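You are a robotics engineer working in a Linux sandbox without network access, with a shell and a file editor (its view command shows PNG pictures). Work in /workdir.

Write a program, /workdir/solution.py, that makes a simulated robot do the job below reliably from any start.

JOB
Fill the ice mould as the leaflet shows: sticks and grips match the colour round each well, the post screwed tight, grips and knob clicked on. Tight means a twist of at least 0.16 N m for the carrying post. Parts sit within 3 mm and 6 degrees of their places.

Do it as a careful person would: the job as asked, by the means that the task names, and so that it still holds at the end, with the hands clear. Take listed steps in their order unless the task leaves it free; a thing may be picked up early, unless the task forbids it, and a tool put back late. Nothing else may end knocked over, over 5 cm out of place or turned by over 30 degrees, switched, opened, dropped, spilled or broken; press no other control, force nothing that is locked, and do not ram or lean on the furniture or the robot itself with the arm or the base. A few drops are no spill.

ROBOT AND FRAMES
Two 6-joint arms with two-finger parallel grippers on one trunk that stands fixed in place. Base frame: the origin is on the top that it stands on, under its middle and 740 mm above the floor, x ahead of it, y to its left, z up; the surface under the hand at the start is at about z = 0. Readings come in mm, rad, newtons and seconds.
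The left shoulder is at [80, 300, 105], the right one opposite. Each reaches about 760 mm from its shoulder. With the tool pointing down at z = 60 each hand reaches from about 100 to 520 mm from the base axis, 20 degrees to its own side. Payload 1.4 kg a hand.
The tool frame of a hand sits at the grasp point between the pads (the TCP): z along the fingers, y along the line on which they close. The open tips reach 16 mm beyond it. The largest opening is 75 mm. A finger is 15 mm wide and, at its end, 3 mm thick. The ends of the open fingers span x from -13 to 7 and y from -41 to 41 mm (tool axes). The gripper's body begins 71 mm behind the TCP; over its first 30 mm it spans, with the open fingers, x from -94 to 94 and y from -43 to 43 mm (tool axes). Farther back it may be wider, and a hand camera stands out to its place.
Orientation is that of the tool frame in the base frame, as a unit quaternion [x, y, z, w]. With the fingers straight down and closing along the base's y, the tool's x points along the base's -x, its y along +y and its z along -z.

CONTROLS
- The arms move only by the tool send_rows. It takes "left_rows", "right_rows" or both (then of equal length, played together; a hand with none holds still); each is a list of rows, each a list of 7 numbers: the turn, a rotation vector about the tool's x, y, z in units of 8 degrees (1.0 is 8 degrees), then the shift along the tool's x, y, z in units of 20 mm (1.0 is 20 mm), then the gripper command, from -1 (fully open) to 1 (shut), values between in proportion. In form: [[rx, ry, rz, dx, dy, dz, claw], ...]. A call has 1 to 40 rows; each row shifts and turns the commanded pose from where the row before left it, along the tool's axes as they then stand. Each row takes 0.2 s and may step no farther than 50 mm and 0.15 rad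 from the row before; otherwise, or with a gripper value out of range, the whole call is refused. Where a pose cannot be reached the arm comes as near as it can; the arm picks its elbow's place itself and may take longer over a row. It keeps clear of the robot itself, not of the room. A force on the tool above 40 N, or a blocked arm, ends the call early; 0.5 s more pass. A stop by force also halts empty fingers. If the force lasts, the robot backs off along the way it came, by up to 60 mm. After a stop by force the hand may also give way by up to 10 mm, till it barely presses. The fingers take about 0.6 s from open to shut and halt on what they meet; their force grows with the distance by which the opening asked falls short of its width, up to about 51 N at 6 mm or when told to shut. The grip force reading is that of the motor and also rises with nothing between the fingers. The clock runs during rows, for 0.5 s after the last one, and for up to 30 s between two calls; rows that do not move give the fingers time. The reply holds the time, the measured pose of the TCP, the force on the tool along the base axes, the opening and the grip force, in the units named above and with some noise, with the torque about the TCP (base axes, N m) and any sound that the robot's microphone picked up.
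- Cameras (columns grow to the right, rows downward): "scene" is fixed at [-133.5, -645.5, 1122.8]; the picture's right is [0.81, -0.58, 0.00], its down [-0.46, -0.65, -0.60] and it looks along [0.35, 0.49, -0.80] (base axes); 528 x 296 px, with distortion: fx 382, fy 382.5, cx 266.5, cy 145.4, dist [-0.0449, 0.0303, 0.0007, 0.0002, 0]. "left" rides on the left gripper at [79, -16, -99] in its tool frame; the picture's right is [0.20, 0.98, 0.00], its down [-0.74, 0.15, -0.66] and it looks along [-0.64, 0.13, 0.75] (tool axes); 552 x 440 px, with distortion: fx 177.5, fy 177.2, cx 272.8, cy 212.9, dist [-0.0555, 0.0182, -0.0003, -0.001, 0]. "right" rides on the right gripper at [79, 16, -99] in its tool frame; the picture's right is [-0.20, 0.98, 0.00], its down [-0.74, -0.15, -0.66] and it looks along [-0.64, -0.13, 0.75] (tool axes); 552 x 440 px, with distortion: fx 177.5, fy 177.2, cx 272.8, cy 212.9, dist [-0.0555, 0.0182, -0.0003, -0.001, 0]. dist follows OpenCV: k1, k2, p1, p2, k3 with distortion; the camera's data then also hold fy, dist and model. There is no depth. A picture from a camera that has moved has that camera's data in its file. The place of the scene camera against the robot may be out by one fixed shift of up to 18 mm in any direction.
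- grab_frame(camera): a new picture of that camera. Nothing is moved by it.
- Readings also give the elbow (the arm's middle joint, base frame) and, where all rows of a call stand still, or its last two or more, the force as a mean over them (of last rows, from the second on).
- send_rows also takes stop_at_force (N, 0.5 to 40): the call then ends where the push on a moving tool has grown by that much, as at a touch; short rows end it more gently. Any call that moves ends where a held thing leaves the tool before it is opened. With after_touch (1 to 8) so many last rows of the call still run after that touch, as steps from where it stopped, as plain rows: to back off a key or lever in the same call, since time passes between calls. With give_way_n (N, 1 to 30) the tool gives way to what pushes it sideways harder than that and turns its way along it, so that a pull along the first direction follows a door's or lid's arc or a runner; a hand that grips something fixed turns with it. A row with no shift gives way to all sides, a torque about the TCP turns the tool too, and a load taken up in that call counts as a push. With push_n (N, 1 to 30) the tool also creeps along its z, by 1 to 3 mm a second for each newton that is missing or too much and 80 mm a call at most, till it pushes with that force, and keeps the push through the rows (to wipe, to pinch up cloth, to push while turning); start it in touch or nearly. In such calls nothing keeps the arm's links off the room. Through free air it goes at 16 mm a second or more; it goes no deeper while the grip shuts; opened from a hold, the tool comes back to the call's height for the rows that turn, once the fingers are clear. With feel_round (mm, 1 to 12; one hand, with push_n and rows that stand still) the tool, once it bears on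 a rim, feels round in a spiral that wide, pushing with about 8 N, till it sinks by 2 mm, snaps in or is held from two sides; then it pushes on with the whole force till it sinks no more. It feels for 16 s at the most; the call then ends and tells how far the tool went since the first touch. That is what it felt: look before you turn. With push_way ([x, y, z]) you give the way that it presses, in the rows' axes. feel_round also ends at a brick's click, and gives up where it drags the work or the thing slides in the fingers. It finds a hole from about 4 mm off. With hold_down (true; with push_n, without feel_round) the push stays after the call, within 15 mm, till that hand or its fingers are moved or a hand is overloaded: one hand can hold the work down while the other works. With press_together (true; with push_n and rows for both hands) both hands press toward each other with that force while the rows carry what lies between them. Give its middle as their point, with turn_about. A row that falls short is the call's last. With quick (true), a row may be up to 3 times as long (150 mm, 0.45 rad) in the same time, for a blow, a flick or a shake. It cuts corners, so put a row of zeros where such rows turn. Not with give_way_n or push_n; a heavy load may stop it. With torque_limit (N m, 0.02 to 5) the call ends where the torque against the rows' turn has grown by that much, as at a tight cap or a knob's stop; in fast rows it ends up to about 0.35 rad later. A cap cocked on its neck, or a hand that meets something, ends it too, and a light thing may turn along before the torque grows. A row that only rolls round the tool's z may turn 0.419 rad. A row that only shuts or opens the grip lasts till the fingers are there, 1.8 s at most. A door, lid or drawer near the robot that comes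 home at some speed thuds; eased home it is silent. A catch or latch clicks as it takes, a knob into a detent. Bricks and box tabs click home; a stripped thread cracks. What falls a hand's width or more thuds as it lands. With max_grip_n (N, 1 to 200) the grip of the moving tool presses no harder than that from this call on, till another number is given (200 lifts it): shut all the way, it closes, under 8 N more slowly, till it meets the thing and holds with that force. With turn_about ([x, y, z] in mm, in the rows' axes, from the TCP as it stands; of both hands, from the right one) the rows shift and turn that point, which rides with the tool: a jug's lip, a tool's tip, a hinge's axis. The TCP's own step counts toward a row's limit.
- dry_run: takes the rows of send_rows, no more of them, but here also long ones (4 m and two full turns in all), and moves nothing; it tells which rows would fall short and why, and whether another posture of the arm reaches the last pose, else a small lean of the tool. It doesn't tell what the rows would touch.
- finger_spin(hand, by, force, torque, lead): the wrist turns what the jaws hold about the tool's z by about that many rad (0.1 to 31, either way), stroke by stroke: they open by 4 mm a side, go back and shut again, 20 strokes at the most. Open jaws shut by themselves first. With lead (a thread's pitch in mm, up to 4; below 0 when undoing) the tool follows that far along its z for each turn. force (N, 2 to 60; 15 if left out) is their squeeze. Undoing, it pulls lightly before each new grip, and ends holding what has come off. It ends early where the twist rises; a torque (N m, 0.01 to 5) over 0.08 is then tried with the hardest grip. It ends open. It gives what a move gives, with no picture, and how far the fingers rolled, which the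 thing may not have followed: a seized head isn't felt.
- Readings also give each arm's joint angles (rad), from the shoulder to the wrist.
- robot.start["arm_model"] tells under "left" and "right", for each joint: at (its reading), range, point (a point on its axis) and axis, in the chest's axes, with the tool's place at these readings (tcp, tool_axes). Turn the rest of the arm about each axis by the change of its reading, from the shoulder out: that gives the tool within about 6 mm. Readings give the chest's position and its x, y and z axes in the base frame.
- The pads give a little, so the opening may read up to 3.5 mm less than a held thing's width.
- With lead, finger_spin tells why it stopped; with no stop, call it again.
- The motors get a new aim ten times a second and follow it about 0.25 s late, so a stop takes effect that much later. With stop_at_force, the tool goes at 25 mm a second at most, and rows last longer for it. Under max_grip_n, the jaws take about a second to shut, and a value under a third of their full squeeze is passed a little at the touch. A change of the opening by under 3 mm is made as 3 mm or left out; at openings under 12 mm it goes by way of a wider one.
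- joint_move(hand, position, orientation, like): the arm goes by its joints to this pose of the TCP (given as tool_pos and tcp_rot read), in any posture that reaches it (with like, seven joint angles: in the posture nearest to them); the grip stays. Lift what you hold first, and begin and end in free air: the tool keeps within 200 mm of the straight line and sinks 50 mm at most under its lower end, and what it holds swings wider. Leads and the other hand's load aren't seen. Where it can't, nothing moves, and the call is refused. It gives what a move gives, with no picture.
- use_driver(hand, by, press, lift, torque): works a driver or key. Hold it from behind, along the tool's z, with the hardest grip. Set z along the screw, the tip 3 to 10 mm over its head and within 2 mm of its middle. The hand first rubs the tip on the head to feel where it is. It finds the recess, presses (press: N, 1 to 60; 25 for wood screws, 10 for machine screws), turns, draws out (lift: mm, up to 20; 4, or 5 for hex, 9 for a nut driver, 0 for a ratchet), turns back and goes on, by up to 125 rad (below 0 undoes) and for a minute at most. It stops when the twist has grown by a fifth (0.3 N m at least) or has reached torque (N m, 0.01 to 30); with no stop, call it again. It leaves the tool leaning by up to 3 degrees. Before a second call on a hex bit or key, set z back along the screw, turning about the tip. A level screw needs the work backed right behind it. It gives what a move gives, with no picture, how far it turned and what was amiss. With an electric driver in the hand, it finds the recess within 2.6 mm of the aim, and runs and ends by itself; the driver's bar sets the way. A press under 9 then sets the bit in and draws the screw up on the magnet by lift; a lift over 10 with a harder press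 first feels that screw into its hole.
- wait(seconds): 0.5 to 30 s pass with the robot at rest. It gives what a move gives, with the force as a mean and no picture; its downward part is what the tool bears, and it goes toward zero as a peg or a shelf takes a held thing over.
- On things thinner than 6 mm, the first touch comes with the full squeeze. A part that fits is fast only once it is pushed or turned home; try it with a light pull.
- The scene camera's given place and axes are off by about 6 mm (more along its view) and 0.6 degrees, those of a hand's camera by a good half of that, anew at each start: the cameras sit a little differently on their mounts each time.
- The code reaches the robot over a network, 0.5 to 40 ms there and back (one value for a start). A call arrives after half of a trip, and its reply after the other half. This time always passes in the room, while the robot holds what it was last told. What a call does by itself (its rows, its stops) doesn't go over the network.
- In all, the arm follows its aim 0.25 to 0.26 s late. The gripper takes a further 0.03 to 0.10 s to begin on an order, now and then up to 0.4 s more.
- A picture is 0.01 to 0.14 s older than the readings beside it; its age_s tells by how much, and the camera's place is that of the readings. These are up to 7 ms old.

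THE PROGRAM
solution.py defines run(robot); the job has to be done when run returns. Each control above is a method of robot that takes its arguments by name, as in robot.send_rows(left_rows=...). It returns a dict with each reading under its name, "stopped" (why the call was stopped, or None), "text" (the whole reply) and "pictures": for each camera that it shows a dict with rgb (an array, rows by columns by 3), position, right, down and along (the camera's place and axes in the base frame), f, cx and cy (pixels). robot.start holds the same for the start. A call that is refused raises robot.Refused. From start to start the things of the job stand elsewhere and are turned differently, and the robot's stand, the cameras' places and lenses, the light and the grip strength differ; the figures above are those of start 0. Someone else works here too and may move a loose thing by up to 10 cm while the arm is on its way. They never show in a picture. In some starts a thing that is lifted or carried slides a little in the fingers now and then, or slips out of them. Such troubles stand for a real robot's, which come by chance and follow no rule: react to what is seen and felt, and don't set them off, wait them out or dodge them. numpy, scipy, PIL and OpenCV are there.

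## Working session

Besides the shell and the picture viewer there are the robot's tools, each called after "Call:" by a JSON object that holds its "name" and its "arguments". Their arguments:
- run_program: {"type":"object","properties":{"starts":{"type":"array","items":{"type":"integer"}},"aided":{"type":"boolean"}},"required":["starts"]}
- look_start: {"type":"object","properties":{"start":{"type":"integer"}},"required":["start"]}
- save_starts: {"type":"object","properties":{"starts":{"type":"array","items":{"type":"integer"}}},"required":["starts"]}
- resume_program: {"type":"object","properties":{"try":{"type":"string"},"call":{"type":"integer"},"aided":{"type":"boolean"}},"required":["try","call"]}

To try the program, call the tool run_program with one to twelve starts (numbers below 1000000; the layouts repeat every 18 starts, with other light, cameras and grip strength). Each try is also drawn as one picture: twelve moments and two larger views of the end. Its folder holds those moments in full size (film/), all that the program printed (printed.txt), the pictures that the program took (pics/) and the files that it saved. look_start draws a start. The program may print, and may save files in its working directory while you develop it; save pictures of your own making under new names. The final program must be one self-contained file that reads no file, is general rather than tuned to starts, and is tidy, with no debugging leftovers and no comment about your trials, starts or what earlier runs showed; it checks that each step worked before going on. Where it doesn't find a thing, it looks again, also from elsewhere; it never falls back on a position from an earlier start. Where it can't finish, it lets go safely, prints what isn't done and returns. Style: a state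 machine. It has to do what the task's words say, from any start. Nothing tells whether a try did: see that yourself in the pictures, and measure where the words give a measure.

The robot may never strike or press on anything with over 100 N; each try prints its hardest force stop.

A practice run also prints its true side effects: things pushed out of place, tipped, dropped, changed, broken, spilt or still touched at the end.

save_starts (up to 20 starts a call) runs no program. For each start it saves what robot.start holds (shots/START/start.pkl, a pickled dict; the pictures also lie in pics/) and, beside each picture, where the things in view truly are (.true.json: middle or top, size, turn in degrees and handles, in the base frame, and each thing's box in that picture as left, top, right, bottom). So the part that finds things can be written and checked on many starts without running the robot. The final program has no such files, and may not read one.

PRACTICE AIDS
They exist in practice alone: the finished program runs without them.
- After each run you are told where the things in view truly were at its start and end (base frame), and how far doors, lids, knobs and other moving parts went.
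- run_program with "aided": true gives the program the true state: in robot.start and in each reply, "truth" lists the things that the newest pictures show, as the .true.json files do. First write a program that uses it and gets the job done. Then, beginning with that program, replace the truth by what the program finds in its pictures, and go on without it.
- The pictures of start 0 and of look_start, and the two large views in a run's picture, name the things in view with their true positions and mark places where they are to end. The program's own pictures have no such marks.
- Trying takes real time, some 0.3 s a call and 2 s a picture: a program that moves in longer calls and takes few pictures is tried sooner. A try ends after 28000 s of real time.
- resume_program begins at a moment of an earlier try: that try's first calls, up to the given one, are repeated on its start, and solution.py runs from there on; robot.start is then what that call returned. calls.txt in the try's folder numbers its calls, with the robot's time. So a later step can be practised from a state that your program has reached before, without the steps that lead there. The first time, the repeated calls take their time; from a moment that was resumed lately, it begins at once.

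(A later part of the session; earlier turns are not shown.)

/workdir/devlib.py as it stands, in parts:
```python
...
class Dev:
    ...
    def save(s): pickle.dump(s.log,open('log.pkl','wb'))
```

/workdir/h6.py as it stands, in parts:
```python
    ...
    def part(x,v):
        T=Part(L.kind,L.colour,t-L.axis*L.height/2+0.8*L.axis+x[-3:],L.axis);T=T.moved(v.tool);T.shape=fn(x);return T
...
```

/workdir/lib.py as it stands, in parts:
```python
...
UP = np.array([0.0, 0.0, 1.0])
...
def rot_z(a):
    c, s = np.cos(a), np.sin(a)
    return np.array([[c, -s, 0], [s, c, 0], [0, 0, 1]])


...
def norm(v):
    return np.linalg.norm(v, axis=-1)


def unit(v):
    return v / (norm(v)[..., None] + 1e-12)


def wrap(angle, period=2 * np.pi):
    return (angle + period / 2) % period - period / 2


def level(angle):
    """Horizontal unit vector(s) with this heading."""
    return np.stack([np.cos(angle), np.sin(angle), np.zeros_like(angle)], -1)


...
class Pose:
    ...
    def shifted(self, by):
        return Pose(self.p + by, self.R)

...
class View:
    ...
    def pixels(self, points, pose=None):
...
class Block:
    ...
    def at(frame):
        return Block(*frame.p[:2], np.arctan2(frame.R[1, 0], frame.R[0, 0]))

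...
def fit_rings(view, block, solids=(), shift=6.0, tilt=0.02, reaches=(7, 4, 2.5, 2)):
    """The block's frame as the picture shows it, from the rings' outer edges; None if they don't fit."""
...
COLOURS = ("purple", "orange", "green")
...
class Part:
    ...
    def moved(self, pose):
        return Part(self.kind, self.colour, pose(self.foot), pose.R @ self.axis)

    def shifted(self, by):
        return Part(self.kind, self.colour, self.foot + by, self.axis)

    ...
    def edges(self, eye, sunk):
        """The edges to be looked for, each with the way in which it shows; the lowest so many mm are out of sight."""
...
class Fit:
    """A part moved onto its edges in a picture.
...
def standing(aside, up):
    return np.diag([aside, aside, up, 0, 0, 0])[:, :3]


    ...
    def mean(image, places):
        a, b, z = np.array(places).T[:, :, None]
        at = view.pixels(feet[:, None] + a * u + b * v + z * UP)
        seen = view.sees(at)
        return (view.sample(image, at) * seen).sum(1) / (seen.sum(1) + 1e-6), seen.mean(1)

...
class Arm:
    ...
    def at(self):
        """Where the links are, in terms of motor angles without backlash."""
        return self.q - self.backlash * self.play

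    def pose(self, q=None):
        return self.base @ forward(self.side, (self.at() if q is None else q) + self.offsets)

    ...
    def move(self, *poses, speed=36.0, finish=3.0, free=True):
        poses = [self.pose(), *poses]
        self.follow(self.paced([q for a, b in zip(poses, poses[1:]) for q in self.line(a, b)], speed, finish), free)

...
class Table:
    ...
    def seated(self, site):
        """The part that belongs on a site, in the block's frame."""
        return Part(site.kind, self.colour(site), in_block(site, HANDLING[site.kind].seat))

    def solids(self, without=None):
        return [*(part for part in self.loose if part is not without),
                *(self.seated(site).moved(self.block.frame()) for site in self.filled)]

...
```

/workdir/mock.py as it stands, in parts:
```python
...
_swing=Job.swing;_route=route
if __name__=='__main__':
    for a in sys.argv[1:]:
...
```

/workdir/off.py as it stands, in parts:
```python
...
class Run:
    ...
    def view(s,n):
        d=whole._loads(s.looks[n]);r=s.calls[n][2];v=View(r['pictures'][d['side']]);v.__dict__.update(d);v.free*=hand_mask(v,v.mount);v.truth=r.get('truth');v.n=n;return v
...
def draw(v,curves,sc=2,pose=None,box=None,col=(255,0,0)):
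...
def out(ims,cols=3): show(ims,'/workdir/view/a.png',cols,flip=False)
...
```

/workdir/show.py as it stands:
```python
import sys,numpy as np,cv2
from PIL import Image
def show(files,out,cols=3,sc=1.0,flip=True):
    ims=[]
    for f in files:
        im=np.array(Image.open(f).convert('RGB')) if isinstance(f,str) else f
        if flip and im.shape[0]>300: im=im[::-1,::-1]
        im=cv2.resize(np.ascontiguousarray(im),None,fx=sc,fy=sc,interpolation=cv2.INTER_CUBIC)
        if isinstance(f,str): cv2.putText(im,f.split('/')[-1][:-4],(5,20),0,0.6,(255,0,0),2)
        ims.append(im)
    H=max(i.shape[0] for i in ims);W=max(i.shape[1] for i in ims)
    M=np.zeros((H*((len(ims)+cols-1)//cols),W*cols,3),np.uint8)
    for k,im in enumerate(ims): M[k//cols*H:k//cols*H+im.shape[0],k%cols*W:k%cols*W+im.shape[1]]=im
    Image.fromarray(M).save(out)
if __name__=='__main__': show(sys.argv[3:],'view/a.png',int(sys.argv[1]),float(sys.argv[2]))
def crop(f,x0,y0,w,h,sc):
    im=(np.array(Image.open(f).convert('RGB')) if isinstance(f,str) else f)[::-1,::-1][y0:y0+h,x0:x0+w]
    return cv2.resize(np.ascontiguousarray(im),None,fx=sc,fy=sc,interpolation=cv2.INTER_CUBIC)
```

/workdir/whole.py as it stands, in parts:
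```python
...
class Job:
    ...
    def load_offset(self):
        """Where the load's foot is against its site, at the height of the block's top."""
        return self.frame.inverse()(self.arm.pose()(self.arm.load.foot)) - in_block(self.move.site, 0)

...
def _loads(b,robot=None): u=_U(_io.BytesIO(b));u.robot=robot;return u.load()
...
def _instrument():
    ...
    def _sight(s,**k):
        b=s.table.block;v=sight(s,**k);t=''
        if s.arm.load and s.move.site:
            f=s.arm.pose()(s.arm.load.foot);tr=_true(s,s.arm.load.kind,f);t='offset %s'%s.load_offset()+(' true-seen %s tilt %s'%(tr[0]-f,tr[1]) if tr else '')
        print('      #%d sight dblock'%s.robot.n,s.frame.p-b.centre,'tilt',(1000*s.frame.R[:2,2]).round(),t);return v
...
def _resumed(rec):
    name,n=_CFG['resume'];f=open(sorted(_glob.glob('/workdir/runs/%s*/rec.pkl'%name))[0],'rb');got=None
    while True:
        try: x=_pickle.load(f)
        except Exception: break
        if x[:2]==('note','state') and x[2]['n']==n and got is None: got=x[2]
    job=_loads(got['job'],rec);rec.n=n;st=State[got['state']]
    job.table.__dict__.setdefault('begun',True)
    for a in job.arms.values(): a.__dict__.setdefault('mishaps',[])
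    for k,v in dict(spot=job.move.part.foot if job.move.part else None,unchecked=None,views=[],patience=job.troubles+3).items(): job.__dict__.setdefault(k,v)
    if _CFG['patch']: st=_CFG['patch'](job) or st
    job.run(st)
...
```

```bash
cd /workdir && cat > q_so.py <<'E'
from off import *
import os
rows=[]
for d in sorted(sum((glob.glob('runs/%s*'%p) for p in sys.argv[1:]),[])):
    R=Run(os.path.basename(d));st=R.states
    for i,s in enumerate(st[:-1]):
        if s['state']!='CHECK': continue
        j=whole._loads(s['job']);site=j.move.site
        if not site or site.kind!='stick': continue
        n=min(k for k in R.looks if k>s['n']);v=R.view(n);T=v.truth
        if not T: continue
        b=[t for t in T if 'block' in t['name']];
        if not b: continue
        b=b[0];B=j.table.block;turn=B.turn+wrap(np.radians(b['yaw']+120)-B.turn,np.pi/3)
        w=np.array(b['centre'][:2])+64*level(turn+site.well*np.pi/3)[:2]
        near=lambda k:min((np.array(t['centre'][:2]) for t in T if k in t['name']),key=lambda c:norm(c-w),default=np.array([999,999]))
        so,to=near('stick')-w,near('tube')-w
        if norm(so)>8 or norm(to)>8: continue
        h=j.heading;M=rot_z(-h)[:2,:2]
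        fr=fit_rings(v,B,j.table.solids(),3.0,0.008);part=j.table.seated(site).moved(fr);others=[o for o in j.table.solids() if norm((o.foot-part.foot)[:2])>5]
        f=Fit(v,part,standing(2,0.3),others,48);vo=fr.R.T@(f.part.foot-part.foot);vo=(rot_z(turn)@vo)[:2]
        prev=[x for x in st[:i] if x['state']=='RELEASE'][-1];jp=whole._loads(prev['job']);load=jp.arm.load;lo=(rot_z(turn)@jp.load_offset())[:2]
        ax=jp.arm.pose().R@load.axis
        rows.append([*(M@so),*(M@to),*(M@vo),*(M@lo),np.degrees(np.arccos(-load.axis[2])),['purple','orange','green'].index(load.colour),*(M@ax[:2]*1000),jp.load_offset()[2]])
x=np.array(rows);np.save('/tmp/so.npy',x);print(len(x))
for k,l in ((0,'stick'),(2,'tube'),(4,'seen'),(6,'held')): print(l,'mean',x[:,k:k+2].mean(0),'sd',x[:,k:k+2].std(0),'r',np.percentile(norm(x[:,k:k+2]),[50,90,98,100]))
d=x[:,:2]-x[:,2:4];print('stick-tube',d.mean(0),d.std(0),np.percentile(norm(d),[50,90,98,100]))
d=x[:,:2]-x[:,4:6];print('true-seen',d.mean(0),d.std(0));d=x[:,:2]-x[:,6:8];print('true-held',d.mean(0),d.std(0));d=x[:,4:6]-x[:,6:8];print('seen-held',d.mean(0),d.std(0))
for c in range(3): m=x[:,9]==c;print(c,'true',x[m,:2].mean(0),'seen',x[m,4:6].mean(0),'true-seen sd',(x[m,:2]-x[m,4:6]).std(0))
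E
python3 q_so.py 020 021 022
```

```text
144
stick mean [-0.49 -0.07] sd [1.5  1.28] r [1.69 3.13 3.97 4.21]
tube mean [-0.48 -0.01] sd [0.55 0.57] r [0.9  1.29 1.76 1.85]
seen mean [-1.12 -0.35] sd [1.46 1.12] r [1.68 3.64 4.07 5.03]
held mean [0.11 0.04] sd [1.35 1.14] r [1.13 3.12 4.02 4.27]
stick-tube [-0.01 -0.07] [1.34 1.17] [1.41 2.83 3.16 3.61]
true-seen [0.62 0.28] [0.8  0.58]
true-held [-0.6  -0.11] [1.23 0.8 ]
seen-held [-1.22 -0.39] [1.27 0.64]
0 true [-0.77 -0.24] seen [-1.48 -0.49] true-seen sd [0.71 0.47]
1 true [-0.73  0.31] seen [-0.95  0.01] true-seen sd [0.89 0.71]
2 true [ 0.26 -0.28] seen [-0.74 -0.58] true-seen sd [0.56 0.55]
```

```bash
cd /workdir && cat > q_so2.py <<'E'
from off import *
import os
S=[]
for d in sorted(sum((glob.glob('runs/%s*'%p) for p in sys.argv[1:]),[])):
    R=Run(os.path.basename(d));st=R.states;mine=[]
    last=R.view(max(R.looks)).truth
    for i,s in enumerate(st[:-1]):
        if s['state']!='CHECK': continue
        j=whole._loads(s['job']);site=j.move.site
        if not site or site.kind!='stick': continue
        n=min(k for k in R.looks if k>s['n']);v=R.view(n);T=v.truth
        b=[t for t in T or [] if 'block' in t['name']]
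        if not b: continue
        b=b[0];B=j.table.block;turn=B.turn+wrap(np.radians(b['yaw']+120)-B.turn,np.pi/3)
        w=np.array(b['centre'][:2])+64*level(turn+site.well*np.pi/3)[:2]
        near=lambda T,k:min((np.array(t['centre'][:2]) for t in T if k in t['name']),key=lambda c:norm(c-w),default=np.array([999,999]))
        so=near(T,'stick')-w
        if norm(so)>8: continue
        fr=fit_rings(v,B,j.table.solids(),3.0,0.008);j.table.block=Block.at(fr);part=j.table.seated(site).moved(fr);others=[o for o in j.table.solids() if norm((o.foot-part.foot)[:2])>5]
        v.truth=None;v.rgb=v.rgb.astype(np.float16)
        S.append(dict(v=v,fr=fr,part=part,others=others,true=fr.R@rot_z(-turn)@np.r_[so,0],run=d,end=near(last,'stick')-near(T,'stick'),tube=fr.R@rot_z(-turn)@np.r_[near(T,'tube')-w,0]))
pickle.dump(S,open('/tmp/sticks.pkl','wb'));print(len(S))
e=np.array([s['end'] for s in S]);e=e[norm(e)<9];print('later moves',len(e),Counter(norm(e).round(1).tolist()))
E
python3 q_so2.py 020 021 022; cat > q_so3.py <<'E'
from off import *
S=pickle.load(open('/tmp/sticks.pkl','rb'))
for s in S: s['v'].rgb=s['v'].rgb.astype(np.float32)
def ev(tag,f):
    E=[]
    for s in S:
        u=unit((s['part'].foot-s['v'].pose.p)*[1,1,0]);d=f(s)-s['part'].foot-s['true'];E.append([d@u,d@np.cross(UP,u),COLOURS.index(s['part'].colour),np.degrees(np.arcsin(unit(s['v'].pose.p-s['part'].foot-60*UP)[2]))])
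    E=np.array(E);print(tag,'mean',E[:,:2].mean(0),'sd',E[:,:2].std(0),'by colour',[(E[E[:,2]==c,0].mean().round(2).item(),E[E[:,2]==c,0].std().round(2).item()) for c in range(3)],'max',norm(E[:,:2]).max().round(1),'corr elev %.2f'%np.corrcoef(E[:,0],E[:,3])[0,1]);return E
if __name__=='__main__':
  for dz in (0,-1,-2):
    E=ev('dz %d'%dz,lambda s:Fit(s['v'],s['part'].shifted(dz*UP),standing(2,0.05),s['others'],48).part.foot)
  print(np.percentile(E[:,3],[0,50,100]))
  ims=[]
  for s in S[::13]:
    f=Fit(s['v'],s['part'].shifted(-UP),standing(2,0.05),s['others'],48);ims.append(draw(s['v'],[e[1][0] for e in f.part.edges(s['v'].pose.p,48)],sc=5,box=(*s['v'].pixels(s['part'].foot+55*UP),56,56)))
  out(ims,6)
E
python3 q_so3.py
```

```text
144
later moves 143 Counter({1.0: 51, 0.0: 31, 1.4: 31, 2.2: 10, 3.2: 7, 2.0: 6, 2.8: 3, 3.6: 2, 3.0: 1, 4.1: 1})
dz 0 mean [-0.67 -0.2 ] sd [0.81 0.58] by colour [(-0.74, 0.7), (-0.27, 0.89), (-1.06, 0.6)] max 3.1 corr elev 0.45
dz -1 mean [ 0.3  -0.19] sd [0.71 0.57] by colour [(0.24, 0.66), (0.64, 0.79), (-0.04, 0.48)] max 3.1 corr elev 0.22
dz -2 mean [ 1.26 -0.18] sd [0.74 0.57] by colour [(1.21, 0.65), (1.53, 0.9), (0.99, 0.49)] max 3.1 corr elev -0.07
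[25.05 46.25 53.74]
```

View /workdir/view/a.png

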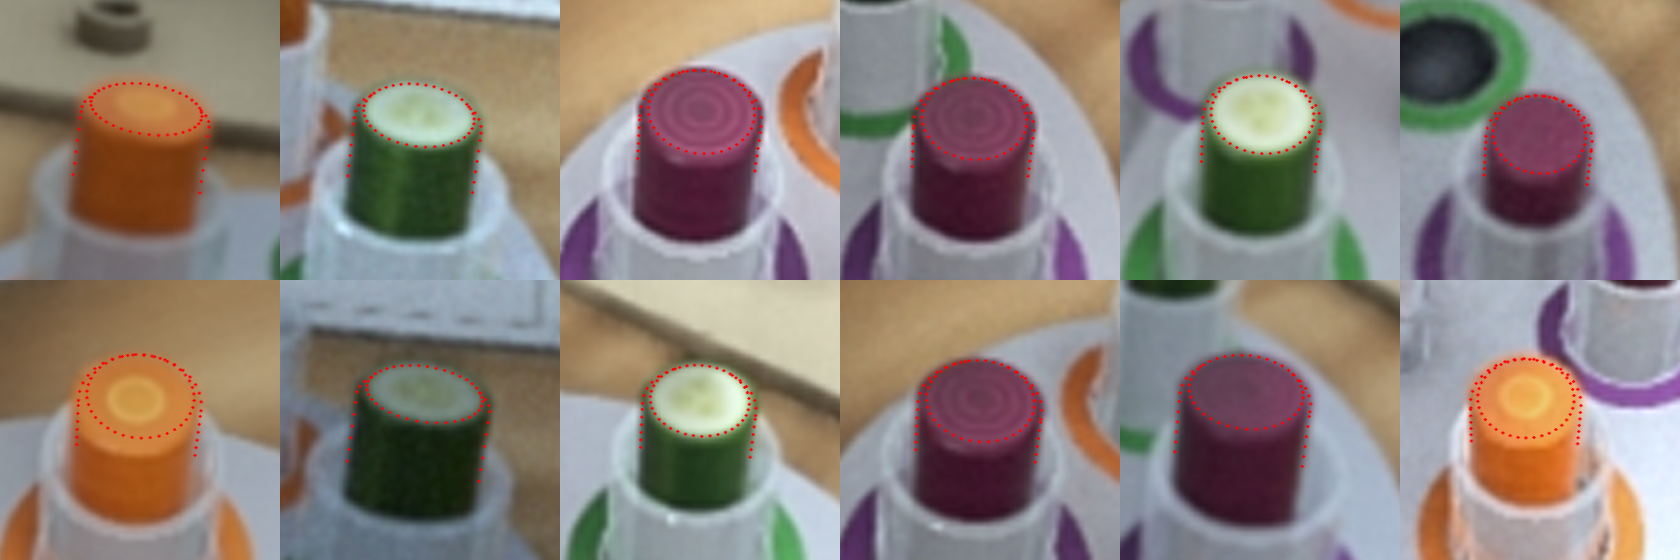

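```bash
cd /workdir && wc -l src/*.py && cat src/t_task.py
```

```text
   152 src/a_geom.py
   179 src/b_vision.py
   363 src/c_parts.py
    70 src/d_hand.py
   271 src/e_arm.py
   203 src/f_plan.py
   247 src/g_table.py
   504 src/t_task.py
   128 src/z_dev.py
  2117 total
# ---------------------------------------------------------------- the job

SIGHTINGS = 8             # pictures of the block that calibrate an arm
CLUTCH_GRIP = 12          # N: slips on the post before its thread can come to harm
TIGHT_TWIST = 0.25        # N m beyond the joints' friction; 0.16 are asked for
CLICK_FORCES = (20, 26, 32)
NUDGES = [np.zeros(3), np.zeros(3), *(1.5 * level(np.arange(4) * np.pi / 2))]
LIKED_LEANS = (0.38, 0.24, 0.52)   # another one after each trouble
MOST_TROUBLES = 25


class State(Enum):
    START = auto()
    CHOOSE = auto()
    CALIBRATE = auto()
    LINK = auto()
    LOCATE = auto()
    SURVEY = auto()
    FIND_FALLEN = auto()
    PICK = auto()
    CARRY = auto()
    ALIGN = auto()
    LOWER = auto()
    CLICK = auto()
    RELEASE = auto()
    CHECK = auto()
    SET_DOWN = auto()
    STAND = auto()
    SCREW = auto()
    RECOVER = auto()
    FINISH = auto()


class Job:
    """The state machine: each state is a method that gives the next state."""

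    def __init__(self, robot):
        self.robot, self.table, self.random = robot, Table(), np.random.default_rng(0)
        self.arms = {side: Arm(robot, side) for side in SIDE}
        self.arm, self.blocks, self.linked, self.tight = self.arms["left"], {}, False, False
        self.move, self.heading, self.frame, self.spot, self.attempts, self.regrip = NO_MOVE, 0.0, None, None, 0, False
        self.block_lost, self.lost_at, self.searches, self.views = False, None, 0, []
        self.troubles, self.patience, self.unchecked, self.unclicked = 0, 0, None, []

    def run(self, state=State.START):
        while state:
            try:
                state = getattr(self, state.name.lower())()
            except (Trouble, self.robot.Refused) as trouble:
                print("%s: %s" % (state.name, trouble))
                self.troubles += 1
                state = State.RECOVER if self.troubles < MOST_TROUBLES else State.FINISH

    # ---- helpers

    def travel(self, goal):
        """Moves the working arm round all obstacles to a pose or to joint positions."""
        arm = self.arm
        arm.resync()
        goal = arm.line(goal, goal)[-1] if isinstance(goal, Pose) else goal
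        arm.follow(arm.paced(route(arm, goal, self.table.obstacles(arm), self.random)))

    def use(self, side):
        """Parks the working arm if the other one is to work."""
        if side != self.arm.side:
            self.travel(PARKED[self.arm.side])
            self.arm = self.arms[side]
        return self.arm

    def look_round(self, foci, spread, earlier):
        self.travel(viewpoint(self.arm, foci, spread, earlier, self.table.obstacles(self.arm), self.random))
        return self.arm.look()

    def sight_load(self, view, settle=False):
        arm = self.arm
        self.regrip |= not fills(arm.load, arm.gap)
        arm.load = fit_load(view, arm.pose(), arm.load, self.table.solids(), settle, knocked=self.attempts > 0)

    def sight(self, load_too=True):
        """Finds the block, and the held part, in a new picture."""
        arm, table = self.arm, self.table
        view, solids = arm.look(), table.solids()
        if arm.load:
            if load_too:
                self.sight_load(view)
            solids.append(arm.load.moved(arm.pose()))
        self.frame = fit_rings(view, table.block, solids, 3.0, 0.008)
        if self.frame is None:
            self.block_lost = True
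            raise Trouble("the block isn't where it was")
        table.block = Block.at(self.frame)
        return view

    def aim(self, height):
        """The tool pose that holds the load at this height over its site."""
        foot = self.frame(in_block(self.move.site, height) + NUDGES[self.attempts % len(NUDGES)])
        return upright(self.arm.load, foot, self.heading)

    def load_offset(self):
        """Where the load's foot is against its site, at the height of the block's top."""
        return self.frame.inverse()(self.arm.pose()(self.arm.load.foot)) - in_block(self.move.site, 0)

    def try_again(self, why):
        """Lifts the load for another attempt; after several it is put down and taken anew."""
        load, self.attempts = self.arm.load, self.attempts + 1
        if not self.arm.rise(HANDLING[load.kind].entry + 14 - self.load_offset()[2]):
            return State.RELEASE
        if self.attempts % len(NUDGES) == 0:
            self.regrip = True
            raise Trouble("the %s %s" % (load, why))
        return State.ALIGN

    def lose_load(self):
        """Notes where to look for a load that has left the fingers: on its site, if it was right over that."""
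        table, site = self.table, self.move.site
        if not (site and self.frame and norm(self.load_offset()[:2]) < 15):
            self.lost_at = self.arm.pose().p
        elif site.kind in CLICKING:
            table.loose.append(table.seated(site).moved(self.frame).shifted(5 * UP))
        else:
            table.filled.append(site)
            self.unchecked = site
        self.arm.load = None

    def swing(self, load, foot, heading, free=True):
        """Turns the hand about the upright through a point, to a heading."""
        headings = np.linspace(self.heading, heading, int(abs(heading - self.heading) / 0.13) + 2)[1:]
        path = [self.arm.joints(upright(load, foot, heading)) for heading in headings]
        if min(map(joint_room, path)) < 0:
            raise Trouble("the %s arm can't turn so far" % self.arm.side)
        self.arm.follow(path, free)
        self.heading = heading

    # ---- states

    def start(self):
        for side, arm in self.arms.items():
            arm.move(Pose(arm.pose().p + 40 * UP, attitude(0.0, 0.25)), Pose([340, 310 * SIDE[side], 200], attitude(0.0, 0.43)),
                     *([PARKED[side]] if arm is not self.arm else []), free=False)
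        return State.CHOOSE

    def choose(self):
        table = self.table
        if self.block_lost:
            return State.LOCATE
        if self.unchecked:
            return State.CHECK
        if self.arm.load:
            return State.SET_DOWN if self.regrip or self.troubles > self.patience else State.CARRY
        for side in SIDE:
            if side not in self.blocks:
                self.use(side)
                return State.CALIBRATE
            if len(self.blocks) == 2 and not self.linked:
                return State.LINK
            if any(TRAY_SIDE[kind] == side for kind, _ in table.missing()) and (self.linked or self.searches < 2):
                return State.SURVEY
        if POST in table.filled and not self.tight:
            return State.SCREW
        if not table.next_sites():
            return State.FINISH
        self.move = next_move(table, self.arms, LIKED_LEANS[self.troubles % len(LIKED_LEANS)])
        self.attempts, self.regrip, self.patience = 0, False, self.troubles + 3
        self.use(self.move.side)
        return State.PICK

    def calibrate(self):
        """Looks at the block from many poses, which shows how the arm and its camera truly stand."""
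        arm, table, s = self.arm, self.table, SIDE[self.arm.side]
        self.travel(Pose([290, 150 * s - 50, 190], attitude(-0.8 * s, 0.35)))
        views, sightings, tour = [arm.first_view], [], []
        for _ in range(3 * SIGHTINGS):
            view = arm.look()
            views.append(view)
            frame = fit_rings(view, table.block, [], 10, 0.04, (10, 7, 4, 2.5, 2)) if sightings else None
            if frame is None:
                frame, sightings, tour = table.find_block(view), [], []
            if frame is None:
                self.travel(viewpoint(arm, [[330, -30, 0]], 150, views[1:], table.obstacles(arm), self.random))
                continue
            table.votes += ring_colours(view, frame, [])
            sightings.append((view, frame.inverse() @ view.pose))
            fingers = fit_fingers(views, arm.given_mount)
            table.block, misfit = arm.calibrate(sightings, fingers)
            while misfit > 1.5 and len(sightings) > 2:   # the block has been moved since the first of them
                del sightings[0]
                table.block, misfit = arm.calibrate(sightings, fingers)
            if len(sightings) == SIGHTINGS:
                self.blocks[arm.side] = table.block
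                return State.CHOOSE
            tour = tour or calibration_poses(arm, table.block, [view.q for view, _ in sightings], SIGHTINGS - len(sightings),
                                             table.obstacles(arm), self.random)
            self.travel(tour.pop(0))
        raise Trouble("the block can't be found")

    def link(self):
        """Shifts the right arm's frame onto the left one's, so that both see the block in one place."""
        left, right = self.blocks["left"], self.blocks["right"]
        if norm(left.centre - right.centre) > 30:
            self.use("left")
            self.locate()
            left = self.table.block
        self.arms["right"].base = left.frame() @ right.frame().inverse() @ self.arms["right"].base
        self.table.block, self.linked = left, True
        return State.CHOOSE

    def locate(self):
        """Finds the block after it has been moved."""
        table, views = self.table, []
        for count in range(5):
            views.append(self.look_round([table.block.centre], 70 + 20 * count, views))
            frame = table.find_block(views[-1])
            if frame is not None:
                table.block, self.block_lost = Block.at(frame), False
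                return State.CHOOSE
        raise Trouble("the block can't be found")

    def survey(self):
        """Looks for the missing parts: where one was lost, else on their tray's side and then on the other side."""
        table, views = self.table, []
        side = min(TRAY_SIDE[kind] for kind, _ in table.missing())
        kinds = [kind for kind in TRAY_SIDE if TRAY_SIDE[kind] == side]
        lost = self.lost_at is not None
        if lost:
            side, foci, spread = self.arm.side, [self.lost_at], 80
        else:
            side = OTHER[side] if self.linked and self.searches % 3 == 2 else side
            foci, spread = [table.block.centre + [-10, 260 * SIDE[side], 0]], 120
        over_tray = not lost and side == TRAY_SIDE[kinds[0]]
        self.lost_at, self.searches = None, self.searches + 1
        self.use(side)
        for count in range(5):
            views.append(self.look_round(foci, spread, views))
            table.review(views[-1], table.loose)
            if count:
                table.search(views, kinds)
                if not any(kind in kinds for kind, _ in table.missing()):
                    self.searches = 0
                    return State.CHOOSE
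                found = [part.foot for part in table.loose if part.kind in kinds]
                foci, spread = (found, 60) if found and count < 3 and over_tray else (foci, 1.3 * spread)
        self.views = views
        return State.FIND_FALLEN

    def find_fallen(self):
        """Searches the survey's pictures for a missing part that lies on its side, and makes sure of it from close by."""
        table, views = self.table, []
        agreed, part = table.search_fallen(self.views)
        if agreed > 0.45:
            for _ in range(3):
                views.append(self.look_round([part.middle()], 25, views))
            agreed, part = table.search_fallen(views)
        if agreed < 0.52:
            raise Trouble("not found: " + ", ".join(str(Part(kind, colour, UP)) for kind, colour in table.missing()))
        table.loose.append(part)
        self.searches = 0
        return State.CHOOSE

    def pick(self):
        arm, table, part, grasp = self.arm, self.table, self.move.part, self.move.grasp
        arm.opening = HANDLING[part.kind].opening
        self.travel(grasp.shifted(HOVER * UP))
        view = arm.look()
        fit = table.seek(view, part)
        gone = table.review(view, [other for other in table.loose if 0 < norm(other.foot - part.foot) < 150])
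        if fit.agreed < 0.45:
            table.loose.remove(part)
            gone.append(part)
        if gone:
            self.lost_at = gone[-1].foot
            raise Trouble("the %s isn't where it was" % gone[-1])
        if norm(fit.part.foot - part.foot) > 9:
            part.foot = fit.part.foot
            raise Trouble("the %s stands a little aside" % part)
        for _ in range(3):
            grasp, part.foot = grasp.shifted(fit.part.foot - part.foot), fit.part.foot
            arm.move(grasp.shifted(18 * UP), grasp)
            if abs(grasp.inverse()(arm.pose()(PAD))[1]) > 4.5:
                raise Trouble("the fingers don't get round the %s" % part)
            close = table.refit(arm.look(), part, 2.0, (5, 3, 2))
            fit = close if close.agreed > 0.45 else fit
            if norm((arm.pose()(PAD) - grasp(PAD) - (fit.part.foot - part.foot)) * [0.8, 0.8, 1]) < 3.2:
                break
        table.take(part)
        arm.jaws(0)
        load = fit.part.moved(arm.pose().inverse())
        if not fills(load, arm.gap):
            self.lost_at = part.foot
            raise Trouble("the fingers missed the %s" % part)
        load.foot[1] -= (load.foot + held_at(load) * load.axis)[1]   # the jaws centre it
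        arm.load, arm.sounds, self.spot = load, "", part.foot
        if not (arm.rise(HOVER) and fills(load, arm.gap)):
            raise Trouble("the %s doesn't come up with the hand" % part)
        self.sight_load(arm.look(), settle=True)
        return State.CARRY

    def carry(self):
        arm, table, site = self.arm, self.table, self.move.site
        self.heading = site and placing_stance(table, arm, arm.load, site, None)[1]
        if self.heading is None:
            return State.SET_DOWN
        self.travel(upright(arm.load, table.block.frame()(in_block(site, HANDLING[site.kind].entry + 20)), self.heading))
        return State.ALIGN

    def align(self):
        """Brings the load's foot just over its site, by eye."""
        arm = self.arm
        for count in range(7):
            before = arm.load
            self.sight()
            if norm(arm.load.foot - before.foot) > 4:
                raise Trouble("the %s has slid in the fingers" % arm.load)
            goal = self.aim(HANDLING[arm.load.kind].entry + 6)
            if count and norm((arm.pose()(arm.load.foot) - goal(arm.load.foot))[:2]) < 1.2 + 0.09 * count ** 2:
                return State.LOWER
            arm.arrive(goal, arm.load.foot)
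        raise Trouble("the %s can't be brought over its place" % arm.load)

    def lower(self):
        """Lowers the load gently past the rim that it has to clear, and on; where it catches it is rocked."""
        arm, kind = self.arm, self.arm.load.kind
        for step, (height, limit) in enumerate(HANDLING[kind].steps):
            pose = self.aim(height)
            arm.move(pose, speed=5 + 4 * step, finish=4, free=False)
            for rocked in (False, True):
                if step == 0:
                    self.sight(load_too=kind not in HIDDEN)
                offset = self.load_offset()
                if offset[2] < limit and norm(offset[:2]) < 7:
                    break
                if rocked or norm(offset[:2]) > 7:
                    return self.try_again("doesn't go into place")
                arm.rock(pose, pose(arm.load.foot) + (offset[2] - height) * UP, self.heading)
        return State.CLICK if kind in CLICKING else State.RELEASE

    def click(self):
        """Pushes the load home, harder and harder till it is heard to snap."""
        arm, q, pushed = self.arm, self.arm.at(), 0
        with suppress(Trouble):   # a hard push may count as a blocked arm
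            for force in CLICK_FORCES:
                arm.press(q, np.linspace(pushed, force, int((force - pushed) / 6) + 2)[1:])
                pushed = force
                if arm.heard_click() or norm(arm.force) > 31:
                    break
        arm.press(q, [pushed / 2, 0])
        if not arm.heard_click():
            if self.attempts < 4:
                return self.try_again("doesn't click")
            self.unclicked.append(self.move.site)
        return State.RELEASE

    def release(self):
        arm, opening = self.arm, HANDLING[self.move.site.kind].opening
        arm.load, self.unchecked = None, self.move.site
        self.table.filled.append(self.move.site)
        arm.jaws(opening)
        if arm.gap < opening - 5:   # the fingers are caught in what is underneath and would take it along
            arm.jaws(0)
            arm.rise(12)
            arm.jaws(opening)
        arm.rise(HOVER + 5)
        return State.CHECK

    def check(self):
        """Makes sure by eye that the last part is in its place, from elsewhere if it doesn't show."""
        table, site, views, scores = self.table, self.unchecked, [], []
        while True:
            views.append(self.sight())
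            part = table.seated(site).moved(self.frame)
            others = [other for other in table.solids() if norm((other.foot - part.foot)[:2]) > 5]
            fit = Fit(views[-1], part, standing(1.5, 3.0), others, HIDDEN.get(site.kind, -1))
            scores += [fit.agreed] if fit.shown > 0.3 else []
            if max(scores, default=0) > 0.55 or len(views) == 3:
                break
            self.travel(viewpoint(self.arm, [part.foot], 50, views, table.obstacles(self.arm), self.random))
        self.unchecked = None
        if scores and np.mean(scores) < 0.42:
            table.filled.remove(site)
            self.lost_at = part.foot
            raise Trouble("the %s isn't in its place" % part)
        return State.CHOOSE

    def set_down(self):
        """Brings the load over a free spot, to be taken again from there."""
        arm, table, load, laid = self.arm, self.table, self.arm.load, self.move.laid
        if laid:
            self.travel(toppled(load, laid).shifted(30 * UP))
            self.spot = laid.foot
            arm.move(toppled(load, laid).shifted(10 * UP), speed=12)
            return State.STAND
        spots = [self.move.spot] if self.move.site is None else table.free_spots() or [self.spot]
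        (_, heading), self.spot = max(((placing_stance(table, arm, load, None, spot), spot) for spot in spots),
                                      key=lambda choice: choice[0][0])
        if heading is None:
            raise Trouble("there is no place to put the %s down" % load)
        self.travel(upright(load, self.spot + 30 * UP, heading))
        self.sight_load(arm.look())
        arm.move(upright(arm.load, self.spot + 10 * UP, heading), speed=12)
        return State.STAND

    def stand(self):
        """Lowers the load till it is felt to stand, and lets go of it."""
        arm, load, start = self.arm, self.arm.load, self.arm.pose()
        with suppress(Trouble):   # a load that is barely held may leave the fingers as it lands
            for depth in np.arange(5, (start(load.foot) - self.spot)[2] + 20, 5):
                arm.move(start.shifted(-depth * UP), speed=6, finish=5, free=False)
                if arm.pose().p[2] - start.p[2] + depth > 3.5:
                    break
        part = load.moved(arm.pose())
        self.table.loose.append(Part(part.kind, part.colour, [*part.foot[:2], self.spot[2]], part.axis if part.lies() else UP))
        arm.load = None
        arm.jaws(HANDLING[load.kind].opening)
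        arm.rise(HOVER + 5)
        return State.CHOOSE

    def screw(self):
        """Runs the post down stroke by stroke with a grip that slips when it is home, then tightens it."""
        table, opening = self.table, HANDLING["post"].opening
        post = Part("post", None, table.block.centre + 2 * UP)
        sweeps = {side: widest_sweep(arm, post, table.obstacles(arm, site=POST)) for side, arm in self.arms.items()}
        side = max(sweeps, key=lambda side: sweeps[side][0] * (1.15 if side == self.arm.side else 1))
        sweep, load, headings = sweeps[side]
        if not sweep:
            raise Trouble("no arm can turn the post")
        arm, middle = self.use(side), np.mean(headings)
        arm.opening, self.heading = opening, middle
        self.travel(upright(load, post.foot + (HOVER + 5) * UP, middle))
        self.sight()
        foot = self.frame(2 * UP)
        arm.move(upright(load, foot + 30 * UP, middle), upright(load, foot, middle))
        self.swing(load, foot, middle - 0.2)
        friction, turned = arm.torque[2], 0.0
        while not self.tight:
            if turned > 50:
                raise Trouble("the post doesn't get tight")
            arm.resync()
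            self.swing(load, foot, headings[0])
            arm.jaws(0, CLUTCH_GRIP)
            if abs(arm.gap - post.width(HANDLING["post"].grasp)) > 6:
                self.unchecked = POST
                raise Trouble("the fingers missed the post")
            self.swing(load, foot - 4 * UP, headings[-1], free=False)
            turned, home = turned + sweep, arm.torque[2] - friction > 0.1
            arm.jaws(opening)
            if home or turned > 32:
                self.tight = self.tighten(load, foot, middle)
        self.swing(load, foot, middle)
        arm.rise(HOVER + 5)
        return State.CHOOSE

    def tighten(self, load, foot, middle):
        """Turns the post on in small steps with the full grip; tells whether the twist has come up."""
        arm = self.arm
        self.swing(load, foot, middle + 0.35)
        self.swing(load, foot, middle + 0.2)
        friction, twist = arm.torque[2], 0.0
        arm.jaws(0)
        while twist < TIGHT_TWIST and self.heading > middle - 0.25:
            self.swing(load, foot - 5 * UP, self.heading - 0.03, free=False)
            twist = arm.torque[2] - friction
        arm.jaws(HANDLING["post"].opening)
        return twist >= TIGHT_TWIST

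    def recover(self):
        """Gets the hand free and up after any trouble."""
        arm = self.arm
        arm.mishaps.append(arm.pose())
        if arm.load and not arm.holds():
            self.lose_load()
        if not arm.load:
            if arm.opening == 0 and arm.gap > 2:
                arm.jaws(min(arm.gap + 8, FULL_GAP))
            arm.rise(45)
            arm.jaws(max(arm.opening, 40))
            return State.CHOOSE
        over_spot = norm((arm.pose()(arm.load.foot) - self.spot)[:2]) < 8
        if over_spot and not fills(arm.load, arm.gap):   # it has slipped on the way up, and is too weakly held to be carried
            return State.STAND
        if not (arm.rise(20) and arm.rise(25)):
            return State.STAND if over_spot or self.move.site is None else State.RELEASE
        self.sight_load(arm.look())
        return State.CHOOSE

    def finish(self):
        """Lets go of everything, takes the hands away, and tells what isn't done."""
        for step in (self.let_go, lambda: self.travel(PARKED[self.arm.side])):
            try:
                step()
            except (Trouble, self.robot.Refused) as trouble:
                print("FINISH: %s" % trouble)
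        undone = ["the %s isn't on" % self.table.seated(site) for site in SITES if site not in self.table.filled]
        undone += ["the %s wasn't heard to click" % self.table.seated(site) for site in self.unclicked]
        undone += [] if self.tight else ["the post isn't tight"]
        print("Not done: " + "; ".join(undone) if undone else "The mould is filled.")

    def let_go(self):
        if self.recover() is State.CHOOSE and self.arm.load:
            self.set_down()
        if self.arm.load:
            self.stand()


def run(robot):
    Job(robot).run()
```

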